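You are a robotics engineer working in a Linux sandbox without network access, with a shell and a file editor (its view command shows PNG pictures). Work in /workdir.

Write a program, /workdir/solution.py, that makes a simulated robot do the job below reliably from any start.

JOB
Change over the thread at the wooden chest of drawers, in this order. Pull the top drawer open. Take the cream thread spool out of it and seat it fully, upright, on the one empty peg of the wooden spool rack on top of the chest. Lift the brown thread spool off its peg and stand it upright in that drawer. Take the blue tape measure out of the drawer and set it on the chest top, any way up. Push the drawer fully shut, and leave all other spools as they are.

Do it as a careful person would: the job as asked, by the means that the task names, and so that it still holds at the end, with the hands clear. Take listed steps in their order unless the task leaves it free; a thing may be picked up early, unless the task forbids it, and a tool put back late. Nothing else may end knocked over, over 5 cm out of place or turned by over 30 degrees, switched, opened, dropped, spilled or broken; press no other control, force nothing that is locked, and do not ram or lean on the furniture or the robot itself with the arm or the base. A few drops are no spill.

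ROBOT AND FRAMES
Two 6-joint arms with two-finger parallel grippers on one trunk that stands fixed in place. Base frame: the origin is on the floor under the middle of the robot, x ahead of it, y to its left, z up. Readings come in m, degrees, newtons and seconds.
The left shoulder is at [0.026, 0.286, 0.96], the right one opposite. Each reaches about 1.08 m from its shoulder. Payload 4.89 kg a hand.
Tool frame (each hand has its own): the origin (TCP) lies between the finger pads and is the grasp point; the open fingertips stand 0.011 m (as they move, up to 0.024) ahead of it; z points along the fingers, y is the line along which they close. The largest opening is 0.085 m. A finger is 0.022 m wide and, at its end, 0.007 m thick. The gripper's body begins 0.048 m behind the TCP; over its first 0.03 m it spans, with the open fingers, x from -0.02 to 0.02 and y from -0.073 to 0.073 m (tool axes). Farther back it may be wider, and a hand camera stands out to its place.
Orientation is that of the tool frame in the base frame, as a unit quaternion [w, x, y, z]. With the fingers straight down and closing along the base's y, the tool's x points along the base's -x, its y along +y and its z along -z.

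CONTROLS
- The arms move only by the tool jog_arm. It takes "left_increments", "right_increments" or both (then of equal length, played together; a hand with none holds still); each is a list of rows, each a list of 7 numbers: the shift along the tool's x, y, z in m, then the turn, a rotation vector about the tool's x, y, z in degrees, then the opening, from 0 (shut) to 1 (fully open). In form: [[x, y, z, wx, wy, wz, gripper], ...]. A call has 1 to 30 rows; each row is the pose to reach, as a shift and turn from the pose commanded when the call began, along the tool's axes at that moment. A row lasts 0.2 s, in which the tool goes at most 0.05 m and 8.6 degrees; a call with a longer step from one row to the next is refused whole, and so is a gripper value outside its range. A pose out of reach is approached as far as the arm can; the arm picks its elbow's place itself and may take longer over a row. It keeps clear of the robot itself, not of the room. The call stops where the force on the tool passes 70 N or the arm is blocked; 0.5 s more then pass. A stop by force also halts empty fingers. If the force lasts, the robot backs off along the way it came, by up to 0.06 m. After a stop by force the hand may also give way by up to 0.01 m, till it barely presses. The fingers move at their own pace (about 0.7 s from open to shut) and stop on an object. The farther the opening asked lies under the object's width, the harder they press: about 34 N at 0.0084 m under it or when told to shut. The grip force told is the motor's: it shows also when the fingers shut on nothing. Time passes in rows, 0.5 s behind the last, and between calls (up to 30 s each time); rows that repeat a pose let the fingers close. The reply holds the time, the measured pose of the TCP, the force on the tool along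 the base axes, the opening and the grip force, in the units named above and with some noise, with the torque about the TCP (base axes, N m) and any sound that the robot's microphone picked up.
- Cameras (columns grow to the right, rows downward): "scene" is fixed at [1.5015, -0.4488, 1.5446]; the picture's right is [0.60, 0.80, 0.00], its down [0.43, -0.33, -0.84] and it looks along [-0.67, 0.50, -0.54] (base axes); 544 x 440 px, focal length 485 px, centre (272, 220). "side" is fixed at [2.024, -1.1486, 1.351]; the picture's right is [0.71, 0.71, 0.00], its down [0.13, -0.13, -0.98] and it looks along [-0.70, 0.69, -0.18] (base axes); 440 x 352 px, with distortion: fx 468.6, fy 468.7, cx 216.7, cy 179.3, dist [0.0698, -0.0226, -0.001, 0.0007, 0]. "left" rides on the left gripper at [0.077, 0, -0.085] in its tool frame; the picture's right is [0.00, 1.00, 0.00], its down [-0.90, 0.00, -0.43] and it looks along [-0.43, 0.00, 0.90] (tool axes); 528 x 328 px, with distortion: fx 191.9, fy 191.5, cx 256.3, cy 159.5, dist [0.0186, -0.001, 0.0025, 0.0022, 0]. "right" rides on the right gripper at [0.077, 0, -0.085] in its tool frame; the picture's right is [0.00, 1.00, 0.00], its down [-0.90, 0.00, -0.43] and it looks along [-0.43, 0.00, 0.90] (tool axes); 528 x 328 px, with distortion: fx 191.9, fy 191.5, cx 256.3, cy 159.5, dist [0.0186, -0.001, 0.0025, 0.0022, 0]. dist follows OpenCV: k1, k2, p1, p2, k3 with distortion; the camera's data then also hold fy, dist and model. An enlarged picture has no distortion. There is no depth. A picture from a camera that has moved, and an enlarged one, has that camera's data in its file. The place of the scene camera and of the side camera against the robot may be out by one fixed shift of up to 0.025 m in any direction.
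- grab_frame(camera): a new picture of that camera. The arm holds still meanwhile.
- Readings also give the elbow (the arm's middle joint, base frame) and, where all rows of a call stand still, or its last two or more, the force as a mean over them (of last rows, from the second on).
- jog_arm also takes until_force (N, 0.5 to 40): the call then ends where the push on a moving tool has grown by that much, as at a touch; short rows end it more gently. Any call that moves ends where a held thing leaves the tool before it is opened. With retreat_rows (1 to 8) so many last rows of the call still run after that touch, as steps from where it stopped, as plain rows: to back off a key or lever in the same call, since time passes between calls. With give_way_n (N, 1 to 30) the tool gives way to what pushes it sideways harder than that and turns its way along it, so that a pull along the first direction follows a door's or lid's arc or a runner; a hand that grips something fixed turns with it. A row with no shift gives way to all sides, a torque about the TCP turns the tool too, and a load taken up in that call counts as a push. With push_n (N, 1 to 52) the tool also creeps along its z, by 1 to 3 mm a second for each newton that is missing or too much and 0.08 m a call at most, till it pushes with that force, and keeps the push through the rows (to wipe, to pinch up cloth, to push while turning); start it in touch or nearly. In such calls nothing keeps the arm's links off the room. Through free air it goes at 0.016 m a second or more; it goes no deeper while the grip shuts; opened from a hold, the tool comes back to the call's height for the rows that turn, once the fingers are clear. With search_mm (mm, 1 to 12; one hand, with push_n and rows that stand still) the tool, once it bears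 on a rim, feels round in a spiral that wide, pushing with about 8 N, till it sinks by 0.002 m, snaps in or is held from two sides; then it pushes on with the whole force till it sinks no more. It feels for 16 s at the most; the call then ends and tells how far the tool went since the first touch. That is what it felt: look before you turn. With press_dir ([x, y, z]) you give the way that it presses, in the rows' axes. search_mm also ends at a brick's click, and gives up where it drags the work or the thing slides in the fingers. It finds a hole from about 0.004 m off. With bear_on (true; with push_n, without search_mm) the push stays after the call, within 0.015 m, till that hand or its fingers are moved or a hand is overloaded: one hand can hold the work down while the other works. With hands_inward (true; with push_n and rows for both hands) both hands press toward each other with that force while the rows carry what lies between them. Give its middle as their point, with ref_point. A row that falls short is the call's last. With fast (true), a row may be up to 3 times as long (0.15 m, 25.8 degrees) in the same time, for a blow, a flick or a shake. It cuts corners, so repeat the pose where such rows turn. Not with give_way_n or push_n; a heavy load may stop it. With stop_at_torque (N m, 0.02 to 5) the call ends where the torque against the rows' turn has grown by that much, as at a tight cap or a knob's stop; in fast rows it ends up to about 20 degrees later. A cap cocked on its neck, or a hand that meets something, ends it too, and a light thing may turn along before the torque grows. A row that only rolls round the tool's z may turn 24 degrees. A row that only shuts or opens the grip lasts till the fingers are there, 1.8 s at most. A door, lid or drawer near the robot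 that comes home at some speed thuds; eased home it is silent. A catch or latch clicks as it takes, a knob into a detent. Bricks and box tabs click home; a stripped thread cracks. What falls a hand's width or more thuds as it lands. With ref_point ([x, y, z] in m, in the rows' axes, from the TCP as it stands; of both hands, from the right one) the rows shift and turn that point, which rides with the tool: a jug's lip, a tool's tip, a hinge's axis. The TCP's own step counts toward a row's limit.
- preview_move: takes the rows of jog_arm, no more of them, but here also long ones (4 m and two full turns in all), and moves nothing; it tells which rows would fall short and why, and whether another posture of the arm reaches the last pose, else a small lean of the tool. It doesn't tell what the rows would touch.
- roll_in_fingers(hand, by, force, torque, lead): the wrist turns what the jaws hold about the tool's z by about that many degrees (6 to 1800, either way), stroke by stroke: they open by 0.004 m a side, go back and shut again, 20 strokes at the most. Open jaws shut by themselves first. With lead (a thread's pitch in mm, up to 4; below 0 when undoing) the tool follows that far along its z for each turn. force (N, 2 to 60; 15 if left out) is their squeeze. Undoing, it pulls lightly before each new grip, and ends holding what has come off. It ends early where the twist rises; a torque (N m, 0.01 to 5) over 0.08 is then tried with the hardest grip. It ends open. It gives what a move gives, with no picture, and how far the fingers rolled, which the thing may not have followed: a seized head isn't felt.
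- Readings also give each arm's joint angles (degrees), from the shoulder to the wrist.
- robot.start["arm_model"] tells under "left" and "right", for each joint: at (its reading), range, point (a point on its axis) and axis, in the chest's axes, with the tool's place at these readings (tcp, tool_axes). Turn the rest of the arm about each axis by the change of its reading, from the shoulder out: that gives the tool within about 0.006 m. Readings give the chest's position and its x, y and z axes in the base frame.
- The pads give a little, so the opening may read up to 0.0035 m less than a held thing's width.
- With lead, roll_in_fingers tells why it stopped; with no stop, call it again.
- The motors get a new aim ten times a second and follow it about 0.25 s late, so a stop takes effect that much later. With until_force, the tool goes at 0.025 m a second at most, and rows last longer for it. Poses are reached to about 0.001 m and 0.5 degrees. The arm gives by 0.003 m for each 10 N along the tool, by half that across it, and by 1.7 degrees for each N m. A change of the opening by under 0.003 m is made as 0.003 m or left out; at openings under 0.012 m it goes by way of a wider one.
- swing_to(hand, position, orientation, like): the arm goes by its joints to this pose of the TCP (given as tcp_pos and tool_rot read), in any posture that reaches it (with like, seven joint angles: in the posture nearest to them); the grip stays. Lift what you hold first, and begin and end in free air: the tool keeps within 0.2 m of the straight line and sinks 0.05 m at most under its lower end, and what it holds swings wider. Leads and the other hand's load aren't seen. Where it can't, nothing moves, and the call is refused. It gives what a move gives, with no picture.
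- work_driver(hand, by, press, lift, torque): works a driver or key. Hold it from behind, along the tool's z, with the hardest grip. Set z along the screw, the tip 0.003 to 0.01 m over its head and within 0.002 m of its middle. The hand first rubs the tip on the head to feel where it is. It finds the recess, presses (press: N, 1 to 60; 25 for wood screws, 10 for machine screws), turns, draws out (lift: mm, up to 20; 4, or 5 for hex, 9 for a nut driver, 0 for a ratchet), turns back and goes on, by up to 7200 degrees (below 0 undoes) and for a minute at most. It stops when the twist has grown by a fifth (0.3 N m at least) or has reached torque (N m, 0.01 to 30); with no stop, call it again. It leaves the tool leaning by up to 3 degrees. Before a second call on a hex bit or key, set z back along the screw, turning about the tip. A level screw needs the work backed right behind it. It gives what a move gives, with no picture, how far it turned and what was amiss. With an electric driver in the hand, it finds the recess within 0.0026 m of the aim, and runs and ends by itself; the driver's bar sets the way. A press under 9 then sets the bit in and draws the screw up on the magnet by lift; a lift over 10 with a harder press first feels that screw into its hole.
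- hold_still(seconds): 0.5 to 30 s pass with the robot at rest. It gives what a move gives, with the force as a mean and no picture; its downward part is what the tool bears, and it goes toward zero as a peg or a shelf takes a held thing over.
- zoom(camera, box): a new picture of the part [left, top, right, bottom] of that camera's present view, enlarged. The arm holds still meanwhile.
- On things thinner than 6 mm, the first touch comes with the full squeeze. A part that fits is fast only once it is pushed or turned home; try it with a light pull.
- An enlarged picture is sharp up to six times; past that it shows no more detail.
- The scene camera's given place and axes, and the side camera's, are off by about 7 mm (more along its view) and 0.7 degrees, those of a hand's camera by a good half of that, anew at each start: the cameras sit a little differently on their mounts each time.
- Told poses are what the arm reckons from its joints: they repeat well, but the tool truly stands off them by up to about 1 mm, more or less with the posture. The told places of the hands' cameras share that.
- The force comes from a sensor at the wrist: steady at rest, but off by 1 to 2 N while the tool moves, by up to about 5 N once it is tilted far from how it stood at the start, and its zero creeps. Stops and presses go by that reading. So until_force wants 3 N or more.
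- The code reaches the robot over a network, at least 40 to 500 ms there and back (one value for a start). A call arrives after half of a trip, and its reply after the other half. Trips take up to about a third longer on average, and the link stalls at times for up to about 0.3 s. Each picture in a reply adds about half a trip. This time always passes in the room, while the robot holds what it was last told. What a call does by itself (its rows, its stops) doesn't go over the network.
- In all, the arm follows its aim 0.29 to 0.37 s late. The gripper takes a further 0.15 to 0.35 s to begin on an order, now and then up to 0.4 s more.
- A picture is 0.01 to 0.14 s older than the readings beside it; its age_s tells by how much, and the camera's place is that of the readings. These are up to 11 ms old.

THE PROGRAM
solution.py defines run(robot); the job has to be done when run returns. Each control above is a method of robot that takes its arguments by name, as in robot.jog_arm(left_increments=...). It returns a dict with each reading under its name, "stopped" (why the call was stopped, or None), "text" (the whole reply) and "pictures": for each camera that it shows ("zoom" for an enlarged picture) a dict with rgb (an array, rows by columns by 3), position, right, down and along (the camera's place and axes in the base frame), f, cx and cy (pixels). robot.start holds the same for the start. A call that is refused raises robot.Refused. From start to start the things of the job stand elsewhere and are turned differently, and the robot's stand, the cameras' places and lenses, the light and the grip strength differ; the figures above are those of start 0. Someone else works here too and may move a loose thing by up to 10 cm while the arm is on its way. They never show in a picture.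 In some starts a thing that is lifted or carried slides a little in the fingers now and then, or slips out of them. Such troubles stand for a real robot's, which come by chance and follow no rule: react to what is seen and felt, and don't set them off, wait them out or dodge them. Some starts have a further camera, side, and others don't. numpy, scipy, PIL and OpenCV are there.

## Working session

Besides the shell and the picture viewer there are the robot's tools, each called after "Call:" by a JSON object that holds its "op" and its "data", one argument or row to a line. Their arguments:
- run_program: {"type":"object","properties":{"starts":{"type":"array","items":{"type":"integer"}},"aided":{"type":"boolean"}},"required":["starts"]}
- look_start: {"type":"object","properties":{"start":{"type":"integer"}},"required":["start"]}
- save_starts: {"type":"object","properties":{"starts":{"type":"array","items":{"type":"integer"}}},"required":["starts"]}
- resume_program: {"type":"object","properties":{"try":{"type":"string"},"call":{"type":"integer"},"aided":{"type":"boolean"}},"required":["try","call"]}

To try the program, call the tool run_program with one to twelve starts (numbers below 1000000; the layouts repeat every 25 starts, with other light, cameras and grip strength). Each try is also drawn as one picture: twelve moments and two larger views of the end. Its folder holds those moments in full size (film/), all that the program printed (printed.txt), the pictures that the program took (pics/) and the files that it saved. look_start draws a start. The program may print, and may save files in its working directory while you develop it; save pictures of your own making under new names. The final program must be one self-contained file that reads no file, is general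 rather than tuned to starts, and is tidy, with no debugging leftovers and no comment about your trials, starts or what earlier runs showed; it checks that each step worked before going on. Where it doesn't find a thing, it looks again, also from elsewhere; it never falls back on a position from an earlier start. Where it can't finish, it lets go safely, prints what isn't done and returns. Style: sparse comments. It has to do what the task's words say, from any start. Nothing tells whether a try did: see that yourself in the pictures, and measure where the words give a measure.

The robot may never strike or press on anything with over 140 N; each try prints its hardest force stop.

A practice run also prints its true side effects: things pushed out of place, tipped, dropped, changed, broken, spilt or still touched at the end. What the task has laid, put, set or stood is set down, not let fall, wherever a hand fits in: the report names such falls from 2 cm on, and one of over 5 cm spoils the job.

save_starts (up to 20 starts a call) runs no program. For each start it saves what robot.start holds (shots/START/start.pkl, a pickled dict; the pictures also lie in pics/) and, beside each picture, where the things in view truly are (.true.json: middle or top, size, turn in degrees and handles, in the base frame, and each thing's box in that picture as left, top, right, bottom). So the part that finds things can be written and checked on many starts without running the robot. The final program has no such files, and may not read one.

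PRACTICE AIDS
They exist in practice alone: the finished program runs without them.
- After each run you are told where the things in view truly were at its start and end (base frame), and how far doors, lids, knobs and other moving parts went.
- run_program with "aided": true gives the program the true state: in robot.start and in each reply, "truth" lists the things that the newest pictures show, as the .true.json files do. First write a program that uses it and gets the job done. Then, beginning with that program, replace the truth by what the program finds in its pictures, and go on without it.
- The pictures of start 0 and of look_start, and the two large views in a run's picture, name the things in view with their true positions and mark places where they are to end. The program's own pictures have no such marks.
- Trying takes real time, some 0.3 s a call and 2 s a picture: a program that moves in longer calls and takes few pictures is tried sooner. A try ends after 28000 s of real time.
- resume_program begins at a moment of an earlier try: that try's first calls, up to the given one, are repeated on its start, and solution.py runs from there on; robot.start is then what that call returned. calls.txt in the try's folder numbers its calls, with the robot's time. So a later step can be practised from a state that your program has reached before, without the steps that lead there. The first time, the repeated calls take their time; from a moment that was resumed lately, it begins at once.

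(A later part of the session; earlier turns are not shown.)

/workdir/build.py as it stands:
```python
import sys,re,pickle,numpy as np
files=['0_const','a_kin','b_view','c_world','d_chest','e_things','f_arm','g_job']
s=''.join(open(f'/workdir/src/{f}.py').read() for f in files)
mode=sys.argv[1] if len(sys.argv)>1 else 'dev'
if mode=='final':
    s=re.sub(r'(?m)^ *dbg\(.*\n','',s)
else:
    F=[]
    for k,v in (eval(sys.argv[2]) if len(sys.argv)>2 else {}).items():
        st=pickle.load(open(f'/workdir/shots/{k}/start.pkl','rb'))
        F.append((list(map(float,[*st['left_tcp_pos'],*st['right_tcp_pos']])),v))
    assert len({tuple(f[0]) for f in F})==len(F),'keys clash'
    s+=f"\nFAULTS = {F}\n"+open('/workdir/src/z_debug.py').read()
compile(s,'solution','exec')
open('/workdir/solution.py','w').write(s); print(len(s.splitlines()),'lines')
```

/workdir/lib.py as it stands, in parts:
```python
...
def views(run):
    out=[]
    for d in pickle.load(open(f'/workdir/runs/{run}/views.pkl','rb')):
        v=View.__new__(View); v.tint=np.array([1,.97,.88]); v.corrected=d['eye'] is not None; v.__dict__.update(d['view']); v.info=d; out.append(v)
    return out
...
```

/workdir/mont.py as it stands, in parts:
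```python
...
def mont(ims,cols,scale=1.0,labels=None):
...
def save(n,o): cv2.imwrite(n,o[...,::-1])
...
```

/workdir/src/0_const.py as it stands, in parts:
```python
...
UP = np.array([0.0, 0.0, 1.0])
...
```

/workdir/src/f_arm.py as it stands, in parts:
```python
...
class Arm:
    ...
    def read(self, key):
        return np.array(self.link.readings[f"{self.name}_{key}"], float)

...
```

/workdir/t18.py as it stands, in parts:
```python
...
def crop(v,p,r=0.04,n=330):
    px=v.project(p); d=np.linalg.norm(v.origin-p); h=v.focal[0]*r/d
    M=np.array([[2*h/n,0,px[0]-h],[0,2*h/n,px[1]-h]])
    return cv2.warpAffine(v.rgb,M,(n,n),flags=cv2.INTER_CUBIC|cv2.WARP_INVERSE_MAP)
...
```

```bash
cd /workdir && sed -n 1,330p src/g_job.py
```

```text
def merit(room):
    """Rises with the room to spare, steeply where there is little."""
    return np.where(room > 0.001, -0.04 / (np.abs(room) + 0.001), -np.inf)


def spread(arm, spots, bonus):
    """A goal: a few of the best spots, well apart and near the arm, with a bonus for each spot and heading."""
    kept = []
    for i in np.argsort(8 * np.linalg.norm(spots - arm.kin.foot, axis=1) - bonus):
        if len(kept) < 14 and all(np.linalg.norm(spots[i] - spots[k]) > 0.05 for k in kept):
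            kept.append(i)
    return spots[kept], np.tile(bonus[kept, None], 24)


def halo(point, radius):
    return point + radius * np.array(list(itertools.product((-1, 1), repeat=3)))


def rise_over(feet):
    return np.where(feet[..., 2:] < RIM_Z, 0.125, 0.066) * UP


def gather(things, solids):
    for thing in things:
        thing.add_to(solids)
    return solids


class Room:
    """What is known of the chest and the things at it."""

    def __init__(self):
        self.chest = self.rack = self.free_peg = self.brown_peg = None
        self.out = 0.0
        self.racked, self.loose = {}, {FLOOR_Z: [], TOP_Z: []}

    def peg(self, index):
        return self.rack.at(PEGS[index] + UP * RACK_Z)

    def knob(self, side, out):
        return self.chest.at(side * KNOB_U, KNOB_V - out, KNOB_Z)

    def top(self):
        return self.chest.area(TOP_HALF, TOP_Z)

    def drawer(self, back=INSIDE_V[1]):
        front, back = INSIDE_V[0] - self.out, back - self.out
        return self.chest.area((INSIDE_U, (back - front) / 2), FLOOR_Z, v=(front + back) / 2)

    def open_part(self):
        return self.drawer(self.out - TOP_HALF[1])

    def in_sight(self, eyes, points, margin=0.012):
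        """Whether the drawer's walls and the chest's top leave these points in sight."""
        def crosses(area):
            return area.covers(points + (eyes - points) * ((area.z - points[..., 2]) / (eyes - points)[..., 2])[..., None])

        rim = self.drawer().raised(RIM_Z - FLOOR_Z, -margin)
        slot = self.open_part().raised(TOP_Z - BOARD - FLOOR_Z, (1, -margin))
        return (points[..., 2] > RIM_Z) | crosses(rim) & crosses(slot) & ~crosses(self.top().raised(0, margin))

    def furniture(self, out):
        solids, (half_u, half_v), both = Solids(), TOP_HALF, np.array([-1, 1])

        def block(*spans):
            low, high = np.sort(spans).T
            solids.box(self.chest.at((low + high) / 2), (high - low) / 2, self.chest.yaw)

        solids.box(*BEAM)
        solids.post(np.zeros(3), 0.05, 2.0)
        block(both * half_u, both * half_v, (TOP_Z - BOARD, TOP_Z if self.rack else TOP_Z + 0.17))
        block(both * half_u, (FRONT_V, half_v), (0, 0.735))
        block(both * half_u, (INSIDE_V[1] - out, half_v), (0, TOP_Z - BOARD))
        block(both * 0.383, (FRONT_V - out, INSIDE_V[0] - WALL - out), (0.735, TOP_Z - BOARD))
        block(both * INSIDE_U, (FRONT_V - out, INSIDE_V[0] - out), (0.735, RIM_Z))
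        block(both * INSIDE_U, (FRONT_V - out, 0), (0.735, FLOOR_Z))
        for side in both:
            block((side * INSIDE_U, side * (INSIDE_U + WALL)), (FRONT_V - out, 0), (0.735, RIM_Z))
            block((side * INSIDE_U, side * half_u), (FRONT_V, half_v), (0, TOP_Z - BOARD))
        # Keep out of where a wall may be behind, low furniture ahead, and tall things at the end away from the rack.
        block(both * 3, (half_v + 0.035, 1), (0, 3))
        block(both * 3, (-3, -0.72), (0, 0.8))
        if self.rack:
            far = -np.sign(self.chest.local(self.rack.origin)[0])
            block((far * 0.1, far * half_u), (-0.1, half_v), (TOP_Z, TOP_Z + 0.16))
            block((far * 0.48, far * 2), (-half_v, half_v), (0, 1.33))
            solids.box(self.rack.at(0, 0, TOP_Z), (*RACK_HALF, RACK_Z - TOP_Z), self.rack.yaw)
            for peg in set(range(len(PEGS))) - set(self.racked):
                solids.post(self.peg(peg), 0.003, PEG_H)
        return solids

    def solids(self, but=None):
        solids = self.furniture(self.out)
        for side in (-1, 1):
            solids.post(self.knob(side, self.out) - UP * KNOB_WIDTH / 2, KNOB_WIDTH / 2, KNOB_WIDTH)
        things = itertools.chain(self.racked.values(), *self.loose.values())
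        return gather((thing for thing in things if not thing.same(but)), solids)

    def note(self, thing):
        self.loose[FLOOR_Z if thing.foot[2] < RIM_Z else TOP_Z].append(thing)

    def forget(self, thing):
        self.racked = {peg: other for peg, other in self.racked.items() if not other.same(thing)}
        self.loose = {z: [other for other in things if not other.same(thing)] for z, things in self.loose.items()}


class Scout(Room):
    """Finds things with the cameras."""

    def __init__(self, robot):
        super().__init__()
        self.link = Link(robot)
        self.arms = left, right = [Arm(self.link, name) for name in ("left", "right")]
        left.other, right.other = right, left
        self.arm, self.lost_at = None, np.zeros(3)
        self.fresh, self.looked, self.overviews = {}, [], []

    def use(self, arm):
        if self.arm not in (None, arm):
            self.arm.travel(*self.arm.home, self.solids())
        self.arm = arm

    def use_nearest(self, point):
        if self.arm is None or not len(self.arm.load):
            self.use(min(self.arms, key=lambda arm: np.linalg.norm((arm.kin.foot - point)[:2])))

    def look_at(self, points):
        """An enlarged view; of the drawer, only what shows through its opening counts."""
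        view = self.arm.look(points)
        if points[:, 2].mean() < RIM_Z:
            px = np.mgrid[:view.size[0]:4, :view.size[1]:4].T + 1.5
            inside = self.in_sight(view.origin, view.hit(px, UP * FLOOR_Z), 0.003)
            view.clear &= cv2.resize(inside.astype(np.uint8), view.size.tolist())
        return view

    def look_over(self, area, points):
        """Enlarged views of the points in the two halves of an area."""
        return [self.look_at(points[side * area.frame.local(points)[:, 0] > -0.07]) for side in (-1, 1)]

    def vantage(self, eye_area, points, weights=None, variety=1.0):
        """Goes to the place in this area that shows most of these points and differs from the earlier ones."""
        arm, eyes = self.arm, eye_area.points(max(eye_area.half.min() / 1.2, 0.07))
        rot = attitudes(self.chest.yaw + np.radians(np.arange(0, 360, 22.5)), (5, 20, 35, 50, 65))
        in_sight = np.repeat(self.in_sight(eyes[:, None], points, 0.003), len(rot), 0)
        eyes, rot = np.repeat(eyes, len(rot), 0), np.tile(rot, (len(eyes), 1, 1))
        pos, axes = eyes - rot @ arm.mount[0], rot @ arm.mount[1]
        x, y, depth = np.moveaxis((points - eyes[:, None]) @ axes, -1, 0)
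        shown = in_sight & (np.abs(x) < 1.25 * depth) & (y > -0.75 * depth) & (y < 0.18 * depth)
        score = 8 * np.average(shown, 1, weights) - 0.6 * arm.effort(pos, rot)
        score += np.min([np.minimum(10 * np.linalg.norm(eyes - eye, axis=1), 2)
                         + variety * np.minimum(np.linalg.norm(rotv(rot @ attitude.T), axis=1), variety)
                         for eye, attitude in self.looked] or [0], 0)
        solids = self.solids()
        keep = np.argsort(-score - 100 * (arm.kin.solve(pos, rot)[2] > 0.15))[:600]
        score = score[keep] + 0.5 * merit(arm.clearance(pos[keep], rot[keep], solids, FULL_GAP, arm.load) - 0.01)
        if not np.isfinite(score.max()):
            raise Trouble("there is no place to look from")
        best = keep[score.argmax()]
        dbg("vantage", arm.name, self.chest.local(eyes[best]), score.max())
        if not len(arm.load):
            arm.fingers(FULL_GAP)
        arm.travel(pos[best], rot[best], solids)
        self.looked.append((eyes[best], rot[best]))

    def find_chest(self):
        """Finds the chest roughly with the fixed camera, then exactly with a hand's."""
        self.use(None)
        view = self.link.picture("scene")
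        places = search_chest(view)
        rack = fit_rack(find_discs(view, places[0][1].area(TOP_HALF + 0.3, RACK_Z + SPOOL_H)), places[0][1].yaw)

        def bears_rack(chest):
            return rack and chest.area(TOP_HALF, 0).covers(rack.origin) and abs(math.sin(rack.yaw - chest.yaw)) < 0.12

        self.chest = max(places, key=lambda place: place[0] * (1.3 if bears_rack(place[1]) else 1))[1]
        self.rack, self.racked = None, {}
        dbg("rough", self.chest, rack)
        self.use_nearest((rack or self.chest).origin)
        self.vantage(self.chest.area((0.55, 0.2), TOP_Z + 0.5, v=-0.2), self.top().points(0.1))
        view = self.arm.look()
        self.chest = search_chest(view, self.chest)[0][1]
        ends = self.top().raised(RACK_Z + SPOOL_H - TOP_Z)
        tops = np.concatenate([find_discs(half, ends) for half in self.look_over(ends, ends.points(0.1))])
        self.rack = fit_rack(tops, self.chest.yaw)
        dbg("overview", self.chest, self.rack)
        if self.rack is None:
            raise Trouble("the spool rack was not found")
        self.racked = {peg: Thing(self.peg(peg)) for peg in range(len(PEGS))}
        self.looked = []
        closer = self.survey_rack()
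        self.overviews = [self.arm.corrected(view)]
        self.chest, agreeing = fit_chest(self.chest, self.overviews + closer, 0.024)
        dbg("chest", self.chest, agreeing)
        if min(agreeing) < 12:
            raise Trouble("the chest's top was not made out")

    def find_pegs(self):
        self.survey_rack()
        empty = set(range(len(PEGS))) - set(self.racked)
        (best, brown), (second, _) = sorted((unlike(spool.colour, BROWN), peg) for peg, spool in self.racked.items())[:2]
        dbg("pegs", empty, brown, best, second)
        if len(empty) != 1 or best > min(0.35, second - 0.04):
            raise Trouble("the rack does not show a brown spool and one empty peg")
        self.free_peg, self.brown_peg = empty.pop(), brown

    def survey_rack(self, spools=len(PEGS) - 1):
        """Looks at the rack from several sides, which also tells how the hand's camera sits on its mount."""
        arm, z, views, close = self.arm, RACK_Z + SPOOL_H, [], []
        if "rack" in self.fresh and arm.eye_error is not None:
            return self.fresh["rack"]

        def tops_in(pictures, margin):
            return np.concatenate([find_discs(view, self.rack.area(np.add(RACK_HALF, margin), z)) for view in pictures])

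        for _ in range(6):
            self.vantage(self.rack.area(0.25, RACK_Z + 0.3), self.rack.at(PEGS * 1.7 + UP * z),
                         variety=2.5 if arm.eye_error is None else 1.0)
            views.append(arm.look())
            self.rack = fit_rack(tops_in(views, 0.11), self.rack.yaw) or self.rack
            close.append(arm.look(self.rack.area(RACK_HALF, z - 0.01).points(1)))
            if len(close) > 1 and len(set(pegs_under(self.rack, tops_in(close, 0.02))) - {-1}) >= spools:
                if arm.eye_error is None:
                    arm.eye_error = calibrate(close, self.rack)
                    dbg("calibrated", arm.name, arm.eye_error)
                if arm.eye_error is not None:
                    break
        else:
            raise Trouble("the spool rack was not made out")
        views, close = ([arm.corrected(view) for view in pictures] for pictures in (views, close))
        arm.tint, tops = wood_tint(views, self.top()), tops_in(close, 0.02)
        self.rack = settle_rack(self.rack, tops)
        pegs = pegs_under(self.rack, tops)
        middles = {peg: np.median(tops[pegs == peg], 0) for peg in set(pegs.tolist()) - {-1}}
        self.racked = {peg: Thing(top - UP * SPOOL_H, colour=side_colour(close, top)) for peg, top in middles.items()}
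        dbg("rack", self.rack, arm.tint, self.racked)
        self.fresh["rack"] = views
        return views

    def survey(self, level):
        """Looks over the drawer's floor or the chest's top, and notes what stands on it."""
        if level.z in self.fresh:
            return self.fresh[level.z]
        self.use_nearest(level.middle)
        self.survey_rack()
        points, views = np.concatenate([level.raised(rise, -0.015).points(0.04) for rise in (0, 0.06)]), []
        eyes = self.open_part().raised(0.4, (-0.03, -0.075)) if level.z == FLOOR_Z else level.raised(0.4, -0.03)
        times = np.zeros(len(points))
        while len(views) < 8 and (np.mean(times < 1) > 0.01 or np.mean(times < 2) > 0.15):
            self.vantage(eyes, points, 0.2 ** np.minimum(times, 2))
            views += self.look_over(level, points)
            times += views[-1].shows(points) | views[-2].shows(points)
            dbg("hidden", np.mean(times < 1), np.mean(times < 2))
        for view, spool in itertools.product(views, self.racked.values()):
            view.hide(np.linspace(spool.foot, spool.top, 4), np.full(4, 1.15 * SPOOL_R))
        tape = find_tape(views, level)
        self.loose[level.z], self.fresh[level.z] = find_spools(views, level) + [tape] * bool(tape), views
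        dbg("survey", self.loose[level.z])
        return views

    def search_spool(self, colour):
        for level in (self.drawer(), self.top()):
            views = self.survey(level)
            spools = [thing for thing in self.loose[level.z] if thing.yaw is None and thing.size[2] > REEL_H + 0.005]
            best = min(spools, key=lambda spool: unlike(spool.colour, colour), default=None)
            if best and unlike(best.colour, colour) < 0.28:
                return Thing(best.foot, colour=colour)
            lying = find_lying(views, level, colour)
            if lying:
                lying = self.as_it_fell(lying)
                self.note(lying)
                return lying
        raise Trouble("the spool was not found")

    def as_it_fell(self, spool):
        """A spool's ends look alike; its top is taken to be the end away from where it was lost."""
        top_way = np.array([-math.sin(spool.yaw), math.cos(spool.yaw), 0])
        dbg("fell", self.lost_at, spool)
        return spool.turned(math.pi * (dot(spool.foot - self.lost_at, top_way) < 0))

    def search_tape(self):
        for level in (self.drawer(), self.top()):
            self.survey(level)
            for thing in self.loose[level.z]:
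                if thing.yaw is not None and not thing.lying:
                    return thing
        raise Trouble("the tape measure was not found")

    def see_again(self, thing):
        """The thing as it shows from close by; None if it is not about there."""
        view, near = self.look_at(halo(thing.middle, 0.05)), Area(thing.foot, 0.06)
        if thing.yaw is not None:
            now = find_lying([view], near, thing.colour) if thing.lying else find_tape([view], near, [thing.flat])
            return now and now.turned(math.pi * (math.cos(now.yaw - thing.yaw) < 0))
        spools = [Thing(top - UP * SPOOL_H, colour=thing.colour) for top in find_discs(view, Area(thing.top, 0.03))]
        return next((spool for spool in spools if spool.same(thing)), None)

    def check_around(self, foot):
        """Makes sure that nothing unknown has come to stand near this spot of the drawer."""
        view, near = self.look_at(halo(foot, 0.09)), Area(foot, 0.09)
        known = gather(self.loose[FLOOR_Z], Solids())
        for point in [spool.middle for spool in find_spools([view], near)] + [dark_blue_patch(view, near)]:
            if point is not None and known.distance(point[None]) > 0.015:
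                dbg("unknown", point)
                raise Trouble("something in the drawer has been moved")


class Handler(Scout):
    """Takes things and sets them down. A goal is a method that tells spots, and a bonus for each spot and heading."""

    def __init__(self, robot):
        super().__init__(robot)
        self.held = self.way_back = None

    def headings(self, bonus):
        return self.chest.yaw + np.tile(np.linspace(0, 2 * math.pi, bonus.shape[1], endpoint=False), len(bonus))

    def onto_peg(self, *_):
        return self.peg(self.free_peg)[None], np.zeros((1, 72))

    def free_floor(self, arm, thing, margin=0.007):
        need = thing.size[:2].max() / 2 + 0.024
        spots = self.open_part().raised(0, -need - margin).points(0.02)
        room = gather(self.loose[FLOOR_Z], Solids()).distance(spots + UP * 0.02, need + 0.032)
        return spread(arm, spots[room > need], 60 * room[room > need])

    def bare_top(self, arm, _):
        spots, room = bare_spots(self.overviews + self.survey_rack(), self.top())
        room = np.minimum(room, self.solids().distance(spots + UP * 0.04) + 0.02)
```

```bash
cd /workdir && sed -n 331,650p src/g_job.py; cat x1.py
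```

```text
        return spread(arm, spots[room > 0.036], 150 * np.minimum(room[room > 0.036], 0.055))

    def anywhere(self, arm, thing):
        return map(np.concatenate, zip(self.free_floor(arm, thing), self.bare_top(arm, thing)))

    def room_to_raise(self, arm, spool):
        """Where and how a spool may be laid so that the hand can stand it up."""
        spots, bonus = self.free_floor(arm, spool, 0.03)
        feet, solids = np.repeat(spots, bonus.shape[1], 0), self.solids()
        best = np.max([self.descent(arm, grip, grip.tcp(feet + UP * SPOOL_R, rot), rot, rise_over(feet), solids)
                       for grip, rot in spool.raising_holds(self.headings(bonus))], 0).reshape(bonus.shape)
        return spots, bonus + best

    def descent(self, arm, grip, pos, rot, way, solids):
        """The merit of each straight way from pos + way to pos."""
        way = np.broadcast_to(way, pos.shape)
        loaded_from = 0.25 if way[:, :2].any() else 1
        room = np.where(arm.kin.solve(pos + way, rot)[2] > 0.08, 1.0, -1.0)
        for share in (0, 1, 0.45, 0.25, 0.7, 0.1):
            ok, load = room > 0.001, grip.balls if share >= loaded_from else NO_LOAD
            if ok.any():
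                here = arm.clearance(pos[ok] + way[ok] * share, rot[ok], solids, grip.opening, load)
                room[ok] = np.minimum(room[ok], here)
        seen = self.in_sight(pos + way + rot @ arm.mount[0], pos + rot @ grip.middle + UP * grip.thing.size[2] / 2)
        return merit(room) - 0.7 * arm.effort(pos, rot) - 4 * ~seen

    def best_place(self, arm, grip, spots, bonus, solids):
        """The merit, the spot and the attitude of the best way to set a thing down."""
        if not len(spots):
            return -np.inf, None, None
        feet, rot = np.repeat(spots, bonus.shape[1], 0), grip.attitudes(self.headings(bonus))
        score = self.descent(arm, grip, grip.standing(feet, rot), rot, rise_over(feet), solids) + bonus.ravel()
        return score.max(), feet[score.argmax()], rot[score.argmax()]

    def plan(self, thing, holds, goal):
        """The arm, the grip, the attitude and the way in that suit both the thing and its goal."""
        solids, rise = self.solids(thing), rise_over(thing.foot)
        places = {arm: goal(arm, holds[0][0].thing) for arm in self.arms}
        for slanted in (False, True):
            picks, plans = [], []
            for arm, (grip, rot) in itertools.product(self.arms, holds):
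                way = rot[:, :, 2] / rot[:, 2:, 2] * rise[2] if slanted else np.tile(rise, (len(rot), 1))
                score = self.descent(arm, grip, grip.tcp(thing.middle, rot), rot, way, solids)
                best = score.argmax()
                picks.append((score[best] - grip.cost - 1.5 * (arm.eye_error is None), arm, grip, rot[best], way[best]))
            for score, arm, grip, rot, way in sorted(picks, key=lambda pick: -pick[0]):
                if np.isfinite(score) and len(plans) < (40 if len(places[arm][0]) == 1 else 4):
                    score += self.best_place(arm, grip, *places[arm], solids)[0]
                    plans += [(score, arm, grip, rot, way)] * bool(np.isfinite(score))
            if plans:
                dbg("plan", *[(p[0], p[1].name, p[2].lean, p[2].middle, p[3][:, 2] @ self.chest.axes, slanted) for p in [max(plans, key=lambda plan: plan[0])]])
                return max(plans, key=lambda plan: plan[0])[1:]
            if thing.foot[2] > RIM_Z:
                break
        raise OutOfReach("it is out of the hands' reach")

    def approach(self, thing, goal, holds):
        """Brings a hand over the thing, and plans anew where the close view of it does not suit the plan."""
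        for _ in range(3):
            arm, grip, rot, way = self.plan(thing, holds(thing), goal)
            self.use(arm)
            self.survey_rack()
            arm.fingers(grip.opening)
            arm.travel(grip.tcp(thing.middle, rot) + way, rot, self.solids())
            now = self.see_again(thing) if self.in_sight(arm.pos + rot @ arm.mount[0], thing.top) else thing
            dbg("again", thing, now)
            if now is None:
                break
            agreed = np.linalg.norm(now.foot - thing.foot) < 0.007 and abs(now.turn_from(thing)) < 0.25
            now = thing.halfway_to(now) if agreed else now
            rots = np.array([rot, rotm(UP * now.turn_from(thing)) @ rot])
            planned, left = self.descent(arm, grip, grip.tcp([thing.middle, now.middle], rots), rots, way,
                                         self.solids(thing))
            if now.yaw is not None:
                self.forget(thing)
                self.note(now)
            if agreed and left > 2 * planned - 3:
                return now, grip, rots[1], way
            thing = now
        raise Trouble("it is no longer where it was")

    def pick(self, thing, goal, holds=Thing.holds):
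        thing, grip, rot, way = self.approach(thing, goal, holds)
        arm, pos = self.arm, grip.tcp(thing.middle, rot)
        if thing.foot[2] < RIM_Z:
            self.check_around(thing.foot)
        self.way_back = grip.opening, pos + way
        arm.line(pos + way * (thing.top[2] + 0.036 - pos[2]) / way[2], rot)
        if arm.line(pos, rot, step=0.005, until_force=4) and np.linalg.norm(arm.pos - pos) > 0.004:
            raise Trouble("the hand met something on its way down")
        grip.middle = grip.middle + (pos - arm.pos) @ rot * (1, 0, 1)
        arm.fingers(thing.size.min() - 0.012)
        dbg("gripped", arm.gap, arm.read("contact_force"), arm.pos - pos)
        if not thing.size.min() - 0.006 < arm.gap < grip.width + 0.006:
            raise Trouble("the fingers missed it")
        self.held, arm.load = grip, grip.balls
        self.forget(thing)
        self.back_off()
        self.check_hold()

    def holding(self):
        return self.held is not None and self.arm.gap > self.held.thing.size.min() - 0.006

    def check_hold(self):
        if not self.holding():
            raise Trouble("it slipped out of the fingers")

    def back_off(self):
        way_back, self.way_back = self.way_back, None
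        if way_back:
            self.arm.line(way_back[1], step=0.015)

    def let_go(self):
        if self.way_back:
            self.arm.fingers(self.way_back[0])
        self.held, self.arm.load = None, NO_LOAD
        self.back_off()

    def bring(self, goal):
        """Carries the held thing over the best spot of the goal."""
        arm, grip = self.arm, self.held
        score, spot, rot = self.best_place(arm, grip, *goal(arm, grip.thing), self.solids())
        if not np.isfinite(score):
            raise Trouble("there is no place for it in reach")
        dbg("bring", self.chest.local(spot), score, rot[:, 2] @ self.chest.axes)
        arm.travel(grip.standing(spot, rot) + rise_over(spot), rot, self.solids())
        self.check_hold()
        self.way_back = grip.opening, arm.pos
        return spot, rot

    def lower(self, spot, rot, stages):
        """Goes down by stages, ever more gently, till the held thing bears; tells how far above the spot that was."""
        arm, pos = self.arm, self.held.standing(spot, rot)
        arm.line(pos + UP * stages[0], rot)
        for height in (*stages[1:], -0.01):
            if arm.line(pos + UP * height, rot, step=0.003, until_force=4):
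                break
        self.check_hold()
        dbg("lowered", arm.pos - pos, arm.read("contact_force"))
        return arm.pos[2] - pos[2]

    def set_down(self, goal):
        spot, rot = self.bring(goal)
        if spot[2] < RIM_Z:
            self.check_around(spot)
        if not -0.008 < self.lower(spot, rot, [0.03]) < 0.02:
            raise Trouble("it did not come to rest where it should")
        placed = self.held.left_at(spot, rot)
        self.let_go()
        now = self.see_again(placed)
        dbg("placed", placed, now)
        if now is None or not now.same(placed):
            raise Trouble("it does not stand where it was set down")
        self.note(now)
        return now

    def move(self, thing, goal, holds=Thing.holds):
        self.pick(thing, goal, holds)
        return self.set_down(goal)

    def stand_up(self, spool):
        """Stands a fallen spool up in the drawer; where the hand has no room for that, it is first laid elsewhere."""
        try:
            return self.move(spool, self.free_floor, Thing.raising_holds)
        except OutOfReach:
            spool = self.move(spool, self.room_to_raise)
        return self.move(spool, self.free_floor, Thing.raising_holds)


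class Job(Handler):
    def take_knob(self, goal):
        """Grips the knob that suits the whole way of the drawer best."""
        stations = np.linspace(self.out, goal, 4)
        scenes = [gather([*self.racked.values(), *self.loose[TOP_Z]], self.furniture(out)) for out in stations]
        slews, leans = np.array([0, -10, 10]), (55, 62, 70, 78)
        rot, inward, options = attitudes(self.chest.yaw + np.radians(90 + slews), leans), self.chest.axes[:, 1], []
        for arm, side in itertools.product(self.arms, (-1, 1)):
            rooms = [arm.clearance(self.knob(side, out) - inward * 0.007 - back * rot[:, :, 2], rot, solids, 0.06)
                     + 0.01 * (back == 0) for out, solids in zip(stations, scenes) for back in (0, 0.08)]
            score = merit(np.min(rooms, 0) - 0.004) - 0.1 * np.repeat(np.abs(slews), len(leans))
            options.append((score.max() - 0.3 * (arm is not self.arm), arm, side, rot[score.argmax()]))
        score, arm, side, rot = max(options, key=lambda option: option[0])
        dbg("knob", np.array([o[0] for o in options]), arm.name, side, rot[:, 2] @ self.chest.axes)
        if not np.isfinite(score):
            raise Trouble("no knob is in reach")
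        self.use(arm)
        knob = self.knob(side, self.out)
        arm.fingers(0.06)
        arm.travel(knob - inward * 0.007 - 0.08 * rot[:, 2], rot, self.solids())
        offset = knob_offset(arm.look(), self.chest, knob)
        dbg("knob offset", offset)
        if offset is None or abs(offset) > 0.012:
            raise Trouble("the knob is not where it should be")
        self.way_back = 0.06, arm.pos
        if arm.line(knob - inward * 0.007, rot, until_force=8):
            raise Trouble("the hand met something on its way to the knob")
        arm.fingers(KNOB_WIDTH - 0.012)
        if abs(arm.gap - KNOB_WIDTH) > 0.005:
            raise Trouble("the knob was missed")

    def slide_drawer(self, goal):
        """Draws the drawer out or pushes it in, and eases it against its stop."""
        self.take_knob(goal)
        arm, rot, outward = self.arm, self.arm.rot, -self.chest.axes[:, 1]
        shut, way = arm.pos - outward * self.out, outward if goal else -outward
        end, stuck = shut + outward * goal, False
        try:
            if abs(goal - self.out) > 0.012:
                stuck = arm.line(end - way * 0.008, rot, step=0.006, until_force=30, give_way_n=10)
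            if not stuck:
                drag = -arm.read("contact_force") @ way
                arm.line(end + way * 0.011, rot, step=0.001, until_force=float(np.clip(25 - drag, 12, 25)))
        finally:
            self.out = float(np.clip(dot(arm.pos - shut, outward), 0, TRAVEL))
            self.way_back, self.loose[FLOOR_Z] = (0.06, arm.pos - 0.08 * rot[:, 2]), []
        dbg("slid", dot(arm.pos - shut, outward))
        if abs(arm.gap - KNOB_WIDTH) > 0.006 or abs(self.out - goal) > (0.005 if goal else 0.001):
            raise Trouble("the drawer did not go all the way")
        self.let_go()

    def open_drawer(self):
        self.slide_drawer(TRAVEL)

    def seated(self):
        spool = self.racked.get(self.free_peg)
        return spool is not None and np.linalg.norm(spool.foot - self.peg(self.free_peg)) < 0.004

    def seat_cream(self):
        self.survey_rack()
        if self.seated():
            return
        cream = self.search_spool(CREAM)
        self.pick(self.stand_up(cream) if cream.lying else cream, self.onto_peg)
        rot = self.bring(self.onto_peg)[1]
        tops = find_discs(self.arm.look(), self.rack.area(np.add(RACK_HALF, 0.03), RACK_Z + SPOOL_H))
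        pegs = pegs_under(self.rack, tops)
        dbg("rack again", self.rack, settle_rack(self.rack, tops), pegs)
        if np.sum(pegs >= 0) < 3 or self.free_peg in pegs:
            raise Trouble("the rack is not as it was")
        surveyed = self.peg(self.free_peg)
        self.rack = settle_rack(self.rack, tops)
        spot = self.peg(self.free_peg)
        if np.linalg.norm(spot - surveyed) < 0.008:
            spot = (spot + surveyed) / 2
        above = self.lower(spot, rot, [PEG_H + 0.016, PEG_H + 0.006])
        if above > 0.02:
            self.arm.feel_in(-UP)
            above = self.arm.pos[2] - self.held.standing(spot, rot)[2]
            dbg("felt", self.arm.pos - self.held.standing(spot, rot))
        if above > 0.02:
            raise Trouble("the spool did not go down the peg")
        self.let_go()
        self.racked[self.free_peg] = Thing(spot)
        del self.fresh["rack"]
        self.survey_rack(len(PEGS))
        dbg("seated", self.racked[self.free_peg].foot - self.peg(self.free_peg))
        if not self.seated():
            raise Trouble("the spool is not down on its peg")

    def stow_brown(self):
        self.survey(self.drawer())
        self.survey_rack()
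        brown = self.racked.get(self.brown_peg) or self.search_spool(BROWN)
        if brown.lying:
            self.stand_up(brown)
        else:
            self.move(brown, self.free_floor)

    def lay_out_tape(self):
        self.move(self.search_tape(), self.bare_top)

    def shut_drawer(self):
        self.slide_drawer(0.0)

    def stand_clear(self):
        self.use(None)

    def free_hand(self):
        """Brings the hand into free air; what it still holds is set down first."""
        if self.held:
            self.link.call("hold_still", seconds=1.5)
        if self.holding():
            self.back_off()
            self.survey(self.drawer())
            self.set_down(self.anywhere)
            self.fresh.clear()
        elif self.arm:
            if self.held:
                self.lost_at = self.arm.pos - self.arm.drift
            self.let_go()

    def attempt(self, step, tries=6):
        """Tries a step till it works; after a trouble, everything is looked at anew, and from other places."""
        self.looked = []
        for _ in range(tries):
            try:
                self.free_hand()
                step()
                return True
            except Trouble as trouble:
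                print(f"{step.__name__.replace('_', ' ')}: {trouble}")
                dbg("TROUBLE", trouble)
                self.fresh.clear()
        return False


def run(robot):
    job = Job(robot)
    steps = [(job.find_chest, "find the chest"), (job.find_pegs, "find the empty peg and the brown spool"),
             (job.open_drawer, "open the top drawer"), (job.seat_cream, "seat the cream spool"),
             (job.stow_brown, "stand the brown spool in the drawer"),
             (job.lay_out_tape, "set the tape measure on the top"), (job.shut_drawer, "shut the drawer")]
    while steps and job.attempt(steps[0][0]):
        steps.pop(0)
    if not job.attempt(job.stand_clear, 3):
        steps.append((None, "take the hands clear"))
    print("Not done: " + "; ".join(words for _, words in steps) if steps else "Done.")

def _run(robot):
    job = Job(robot)
    job.attempt(job.find_chest); arm = job.arm
    for peg, head, lean in ((5, 90, 65), (6, 180, 65), (9, 180, 65)):
        mid = job.peg(peg) + UP * 0.027
        best = None
        for dh in range(-40, 41, 10):
          for ln in (45, 55, 65, 75):
            rot = tool_axes(job.chest.yaw + math.radians(head + dh), math.radians(ln))
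            pos = mid - 0.075 * rot[:, 2] - 0.01 * rot[:, 0]
            r = arm.clearance(pos, rot, job.solids(), FULL_GAP)[0]
            sc = ln - 0.2 * abs(dh)
            if r > 0.008 and (best is None or sc > best[0]): best = (sc, pos, rot)
        dbg("best", peg, best and best[0])
        if best is None: continue
        arm.travel(best[1], best[2], job.solids())
        arm.look(halo(mid, 0.018)); arm.look(halo(mid, 0.018)); arm.look(halo(mid, 0.045))
```

```bash
cd /workdir && python3 build.py dev && cat mont.py && cat > t41.py <<'E'
from lib import *
V=views('017_start1'); print(len(V))
ims=[v.rgb for v in V[-9:]]
for v in V[-9:]: print(v.rgb.shape,v.focal)
ims=[cv2.resize(i,(528,328)) for i in ims]
rows=[np.hstack(ims[i:i+3]) for i in range(0,9,3)]
cv2.imwrite('v/a.png',np.vstack(rows)[...,::-1])
E
python3 t41.py
```

```text
1695 lines
import pickle,numpy as np,cv2,sys
def mont(ims,cols,scale=1.0,labels=None):
    ims=[cv2.resize(i,None,fx=scale,fy=scale,interpolation=cv2.INTER_AREA if scale<1 else cv2.INTER_CUBIC) for i in ims]
    h=max(i.shape[0] for i in ims);w=max(i.shape[1] for i in ims)
    rows=(len(ims)+cols-1)//cols
    o=np.zeros((rows*h,cols*w,3),np.uint8)
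    for k,i in enumerate(ims):
        r,c=divmod(k,cols)
        o[r*h:r*h+i.shape[0],c*w:c*w+i.shape[1]]=i
        if labels: cv2.putText(o,str(labels[k]),(c*w+4,r*h+18),0,0.6,(255,255,0),2)
    return o
def save(n,o): cv2.imwrite(n,o[...,::-1])
if __name__=='__main__':
    S=[pickle.load(open(f'shots/{s}/start.pkl','rb')) for s in range(25)]
    for c in ['scene','left','right']:
        save(f'v/m_{c}.png',mont([s['pictures'][c]['rgb'] for s in S],5,0.72,list(range(25))))
18
(328, 528, 3) [938.2 938.2]
(328, 528, 3) [938.2 938.2]
(328, 528, 3) [375.6 375.6]
(328, 528, 3) [956.5 956.5]
(328, 528, 3) [956.5 956.5]
(328, 528, 3) [379.8 379.8]
(328, 528, 3) [965.5 965.5]
(328, 528, 3) [965.5 965.5]
(328, 528, 3) [404. 404.]
```

View /workdir/v/a.png

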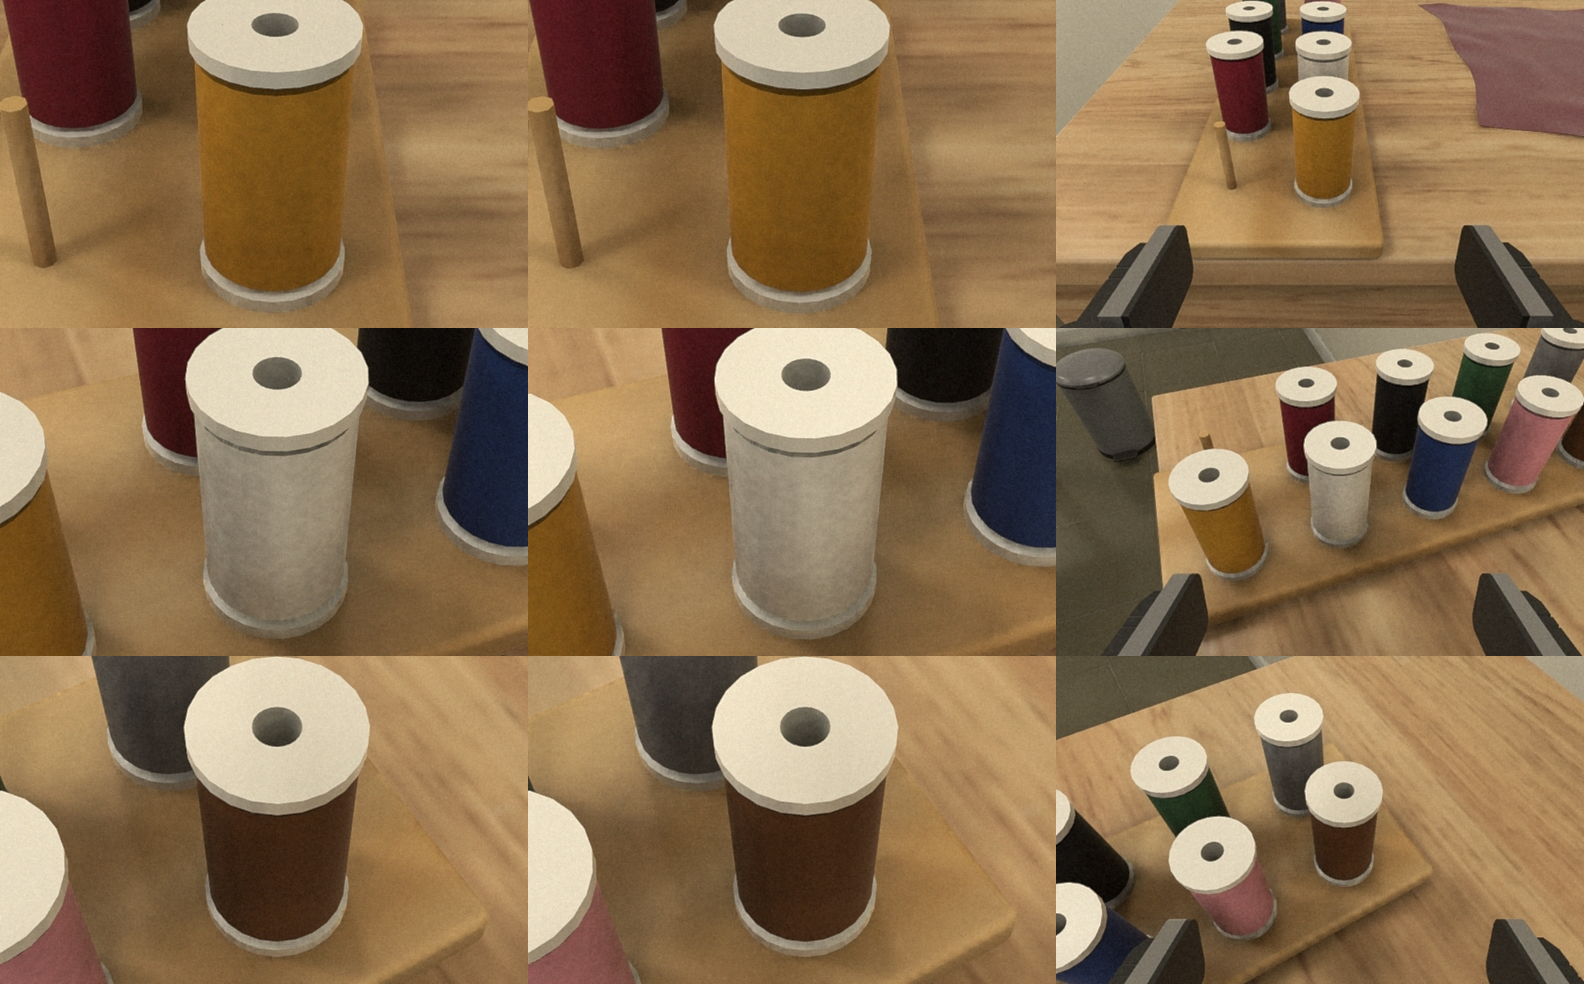

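```bash
cd /workdir && ls runs | tr '\n' ' '; grep -l "again.*yaw.*,c\[" runs/*/log.txt | tr '\n' ' '; grep -B2 "again.*yaw.*,c\[" runs/016_start20/log.txt | cut -c1-200; cat t18.py
```

```text
003_start24 004_start0 004_start1 004_start24 005_start16 006_start24 006_start3 007_start2 009_start3 010_start0 010_start1 010_start5 011_start1 011_start18 011_start2 011_start4 011_start5 011_start8 012_start11 012_start19 012_start6 012_start7 013_start10 013_start12 013_start13 013_start14 013_start21 013_start6 013_start7 013_start9 014_start0 014_start1 014_start13 014_start2 014_start3 014_start4 014_start5 014_start7 015_start13 015_start15 015_start16 015_start17 015_start18 015_start20 015_start22 015_start23 015_start4 015_start8 016_start1 016_start16 016_start17 016_start18 016_start20 016_start8 017_start1 runs/012_start19/log.txt runs/012_start7/log.txt runs/013_start21/log.txt runs/016_start20/log.txt [119 297 563]  view 60 595
[119 297 564] lyingfit 0.1202 [0.7828 0.3708 2.2381] [0.1736 0.1813 0.1515 0.1533]
[119 297 564] again T([0.786  0.3707 0.769 ],h0.0290,yaw301.5,c[0.75 0.69 0.55]) T([0.7828 0.3708 0.769 ],h0.0290,yaw308.2,c[0.75 0.69 0.55])
--
[156 397 755]  view 76 520
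[156 397 755] lyingfit 0.1692 [0.5828 0.1796 1.8362] [0.1641 0.2461 0.1532 0.1842]
[156 397 755] again T([0.5825 0.1777 0.769 ],h0.0290,yaw465.1,c[0.75 0.69 0.55]) T([0.5828 0.1796 0.769 ],h0.0290,yaw105.2,c[0.75 0.69 0.55])
--
[171 430 828]  view 80 386
[171 430 828] lyingfit 0.1526 [0.5799 0.1776 2.0796] [0.1389 0.1677 0.1193 0.1651]
[171 430 828] again T([0.5822 0.1785 0.769 ],h0.0290,yaw119.5,c[0.75 0.69 0.55]) T([0.5799 0.1776 0.769 ],h0.0290,yaw119.2,c[0.75 0.69 0.55])
from lib import *
import sys
def crop(v,p,r=0.04,n=330):
    px=v.project(p); d=np.linalg.norm(v.origin-p); h=v.focal[0]*r/d
    M=np.array([[2*h/n,0,px[0]-h],[0,2*h/n,px[1]-h]])
    return cv2.warpAffine(v.rgb,M,(n,n),flags=cv2.INTER_CUBIC|cv2.WARP_INVERSE_MAP)
if __name__=='__main__':
    ims=[]
    for run in ('012_start19','012_start7'):
        V=views(run); L=open(f'runs/{run}/log.txt').read().splitlines(); last=None
        for l in L:
            if ' view ' in l: last=int(l.split(' view ')[1].split()[0])
            if (' again ' in l or ' placed ' in l) and 'c[0.' in l and 'rack' not in l:
                s=l.split('T([')[-1]; p=np.array([float(x) for x in s.split(']')[0].split()]); h=float(s.split(',h')[1][:6])
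                print(run,last,l[:150]); ims.append(crop(V[last],p+UP*h/2,0.05))
                for t in V[last].info['truth'] or []:
                    if 'spool' in t['name'] and t.get('tilt'): print('   ',t)
    save('v/a.png',mont(ims,4))
```

```bash
cd /workdir && cat > t41.py <<'E'
from t18 import *
ims=[];lab=[]
for run in ('012_start19','012_start7','013_start21','016_start20'):
    V=views(run); L=open(f'runs/{run}/log.txt').read().splitlines(); last=None
    for l in L:
        if ' view ' in l: last=int(l.split(' view ')[1].split()[0])
        if (' again ' in l or ' placed ' in l) and 'c[0.' in l and 'rack' not in l and 'yaw' in l:
            s=l.split('T([')[-1]; p=np.array([float(x) for x in s.split(']')[0].split()]); h=float(s.split(',h')[1][:6])
            print(run,last,l[:150]); ims.append(crop(V[last],p+UP*h/2,0.04,390)); lab.append(f'{run} {last}')
save('v/a.png',mont(ims,4,labels=lab))
E
python3 t41.py
```

```text
012_start19 43 [110 261 600] again T([ 0.6807 -0.1832  0.769 ],h0.0290,yaw55.2,c[0.31 0.19 0.12]) T([ 0.6725 -0.184   0.769 ],h0.0290,yaw31.1,c[0.31 0.19 0.12])
012_start19 52 [126 289 667] again T([ 0.6738 -0.1844  0.769 ],h0.0290,yaw32.1,c[0.31 0.19 0.12]) T([ 0.673 -0.182  0.769],h0.0290,yaw32.5,c[0.31 0.19 0.12])
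012_start7 25 [74 175 388] again T([0.7457 0.3371 0.769 ],h0.0290,yaw374.4,c[0.31 0.19 0.12]) T([0.746  0.3385 0.769 ],h0.0290,yaw15.1,c[0.31 0.19 0.12])
013_start21 37 [104 287 656] again T([0.8005 0.2205 0.95  ],h0.0290,yaw259.4,c[0.31 0.19 0.12]) T([0.7991 0.2231 0.95  ],h0.0290,yaw262.5,c[0.31 0.19 0.12])
013_start21 46 [127 343 789] again T([ 0.6815 -0.0553  0.769 ],h0.0290,yaw163.0,c[0.31 0.19 0.12]) T([ 0.6808 -0.0535  0.769 ],h0.0290,yaw164.3,c[0.31 0.19 0.12])
013_start21 49 [139 369 860] placed T([ 0.7419 -0.0108  0.769 ],h0.0290,yaw-134.9,c[0.31 0.19 0.12]) T([ 0.7421 -0.0106  0.769 ],h0.0290,yaw239.1,c[0.31 0.19 0.12])
013_start21 50 [143 379 884] again T([ 0.7421 -0.0106  0.769 ],h0.0290,yaw239.1,c[0.31 0.19 0.12]) T([ 0.75  -0.014  0.769],h0.0290,yaw239.7,c[0.31 0.19 0.12])
013_start21 51 [145 382 892] again T([ 0.75  -0.014  0.769],h0.0290,yaw239.7,c[0.31 0.19 0.12]) T([ 0.75   -0.0141  0.769 ],h0.0290,yaw239.9,c[0.31 0.19 0.12])
016_start20 60 [119 297 564] again T([0.786  0.3707 0.769 ],h0.0290,yaw301.5,c[0.75 0.69 0.55]) T([0.7828 0.3708 0.769 ],h0.0290,yaw308.2,c[0.75 0.69 0.55])
016_start20 63 [131 325 626] placed T([0.5832 0.1785 0.769 ],h0.0290,yaw-405.4,c[0.75 0.69 0.55]) T([0.5817 0.1799 0.769 ],h0.0290,yaw285.0,c[0.75 0.69 0.55])
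016_start20 76 [156 397 755] again T([0.5825 0.1777 0.769 ],h0.0290,yaw465.1,c[0.75 0.69 0.55]) T([0.5828 0.1796 0.769 ],h0.0290,yaw105.2,c[0.75 0.69 0.55])
016_start20 79 [168 424 815] placed T([0.5832 0.1785 0.769 ],h0.0290,yaw119.6,c[0.75 0.69 0.55]) T([0.5822 0.1785 0.769 ],h0.0290,yaw119.5,c[0.75 0.69 0.55])
016_start20 80 [171 430 828] again T([0.5822 0.1785 0.769 ],h0.0290,yaw119.5,c[0.75 0.69 0.55]) T([0.5799 0.1776 0.769 ],h0.0290,yaw119.2,c[0.75 0.69 0.55])
```

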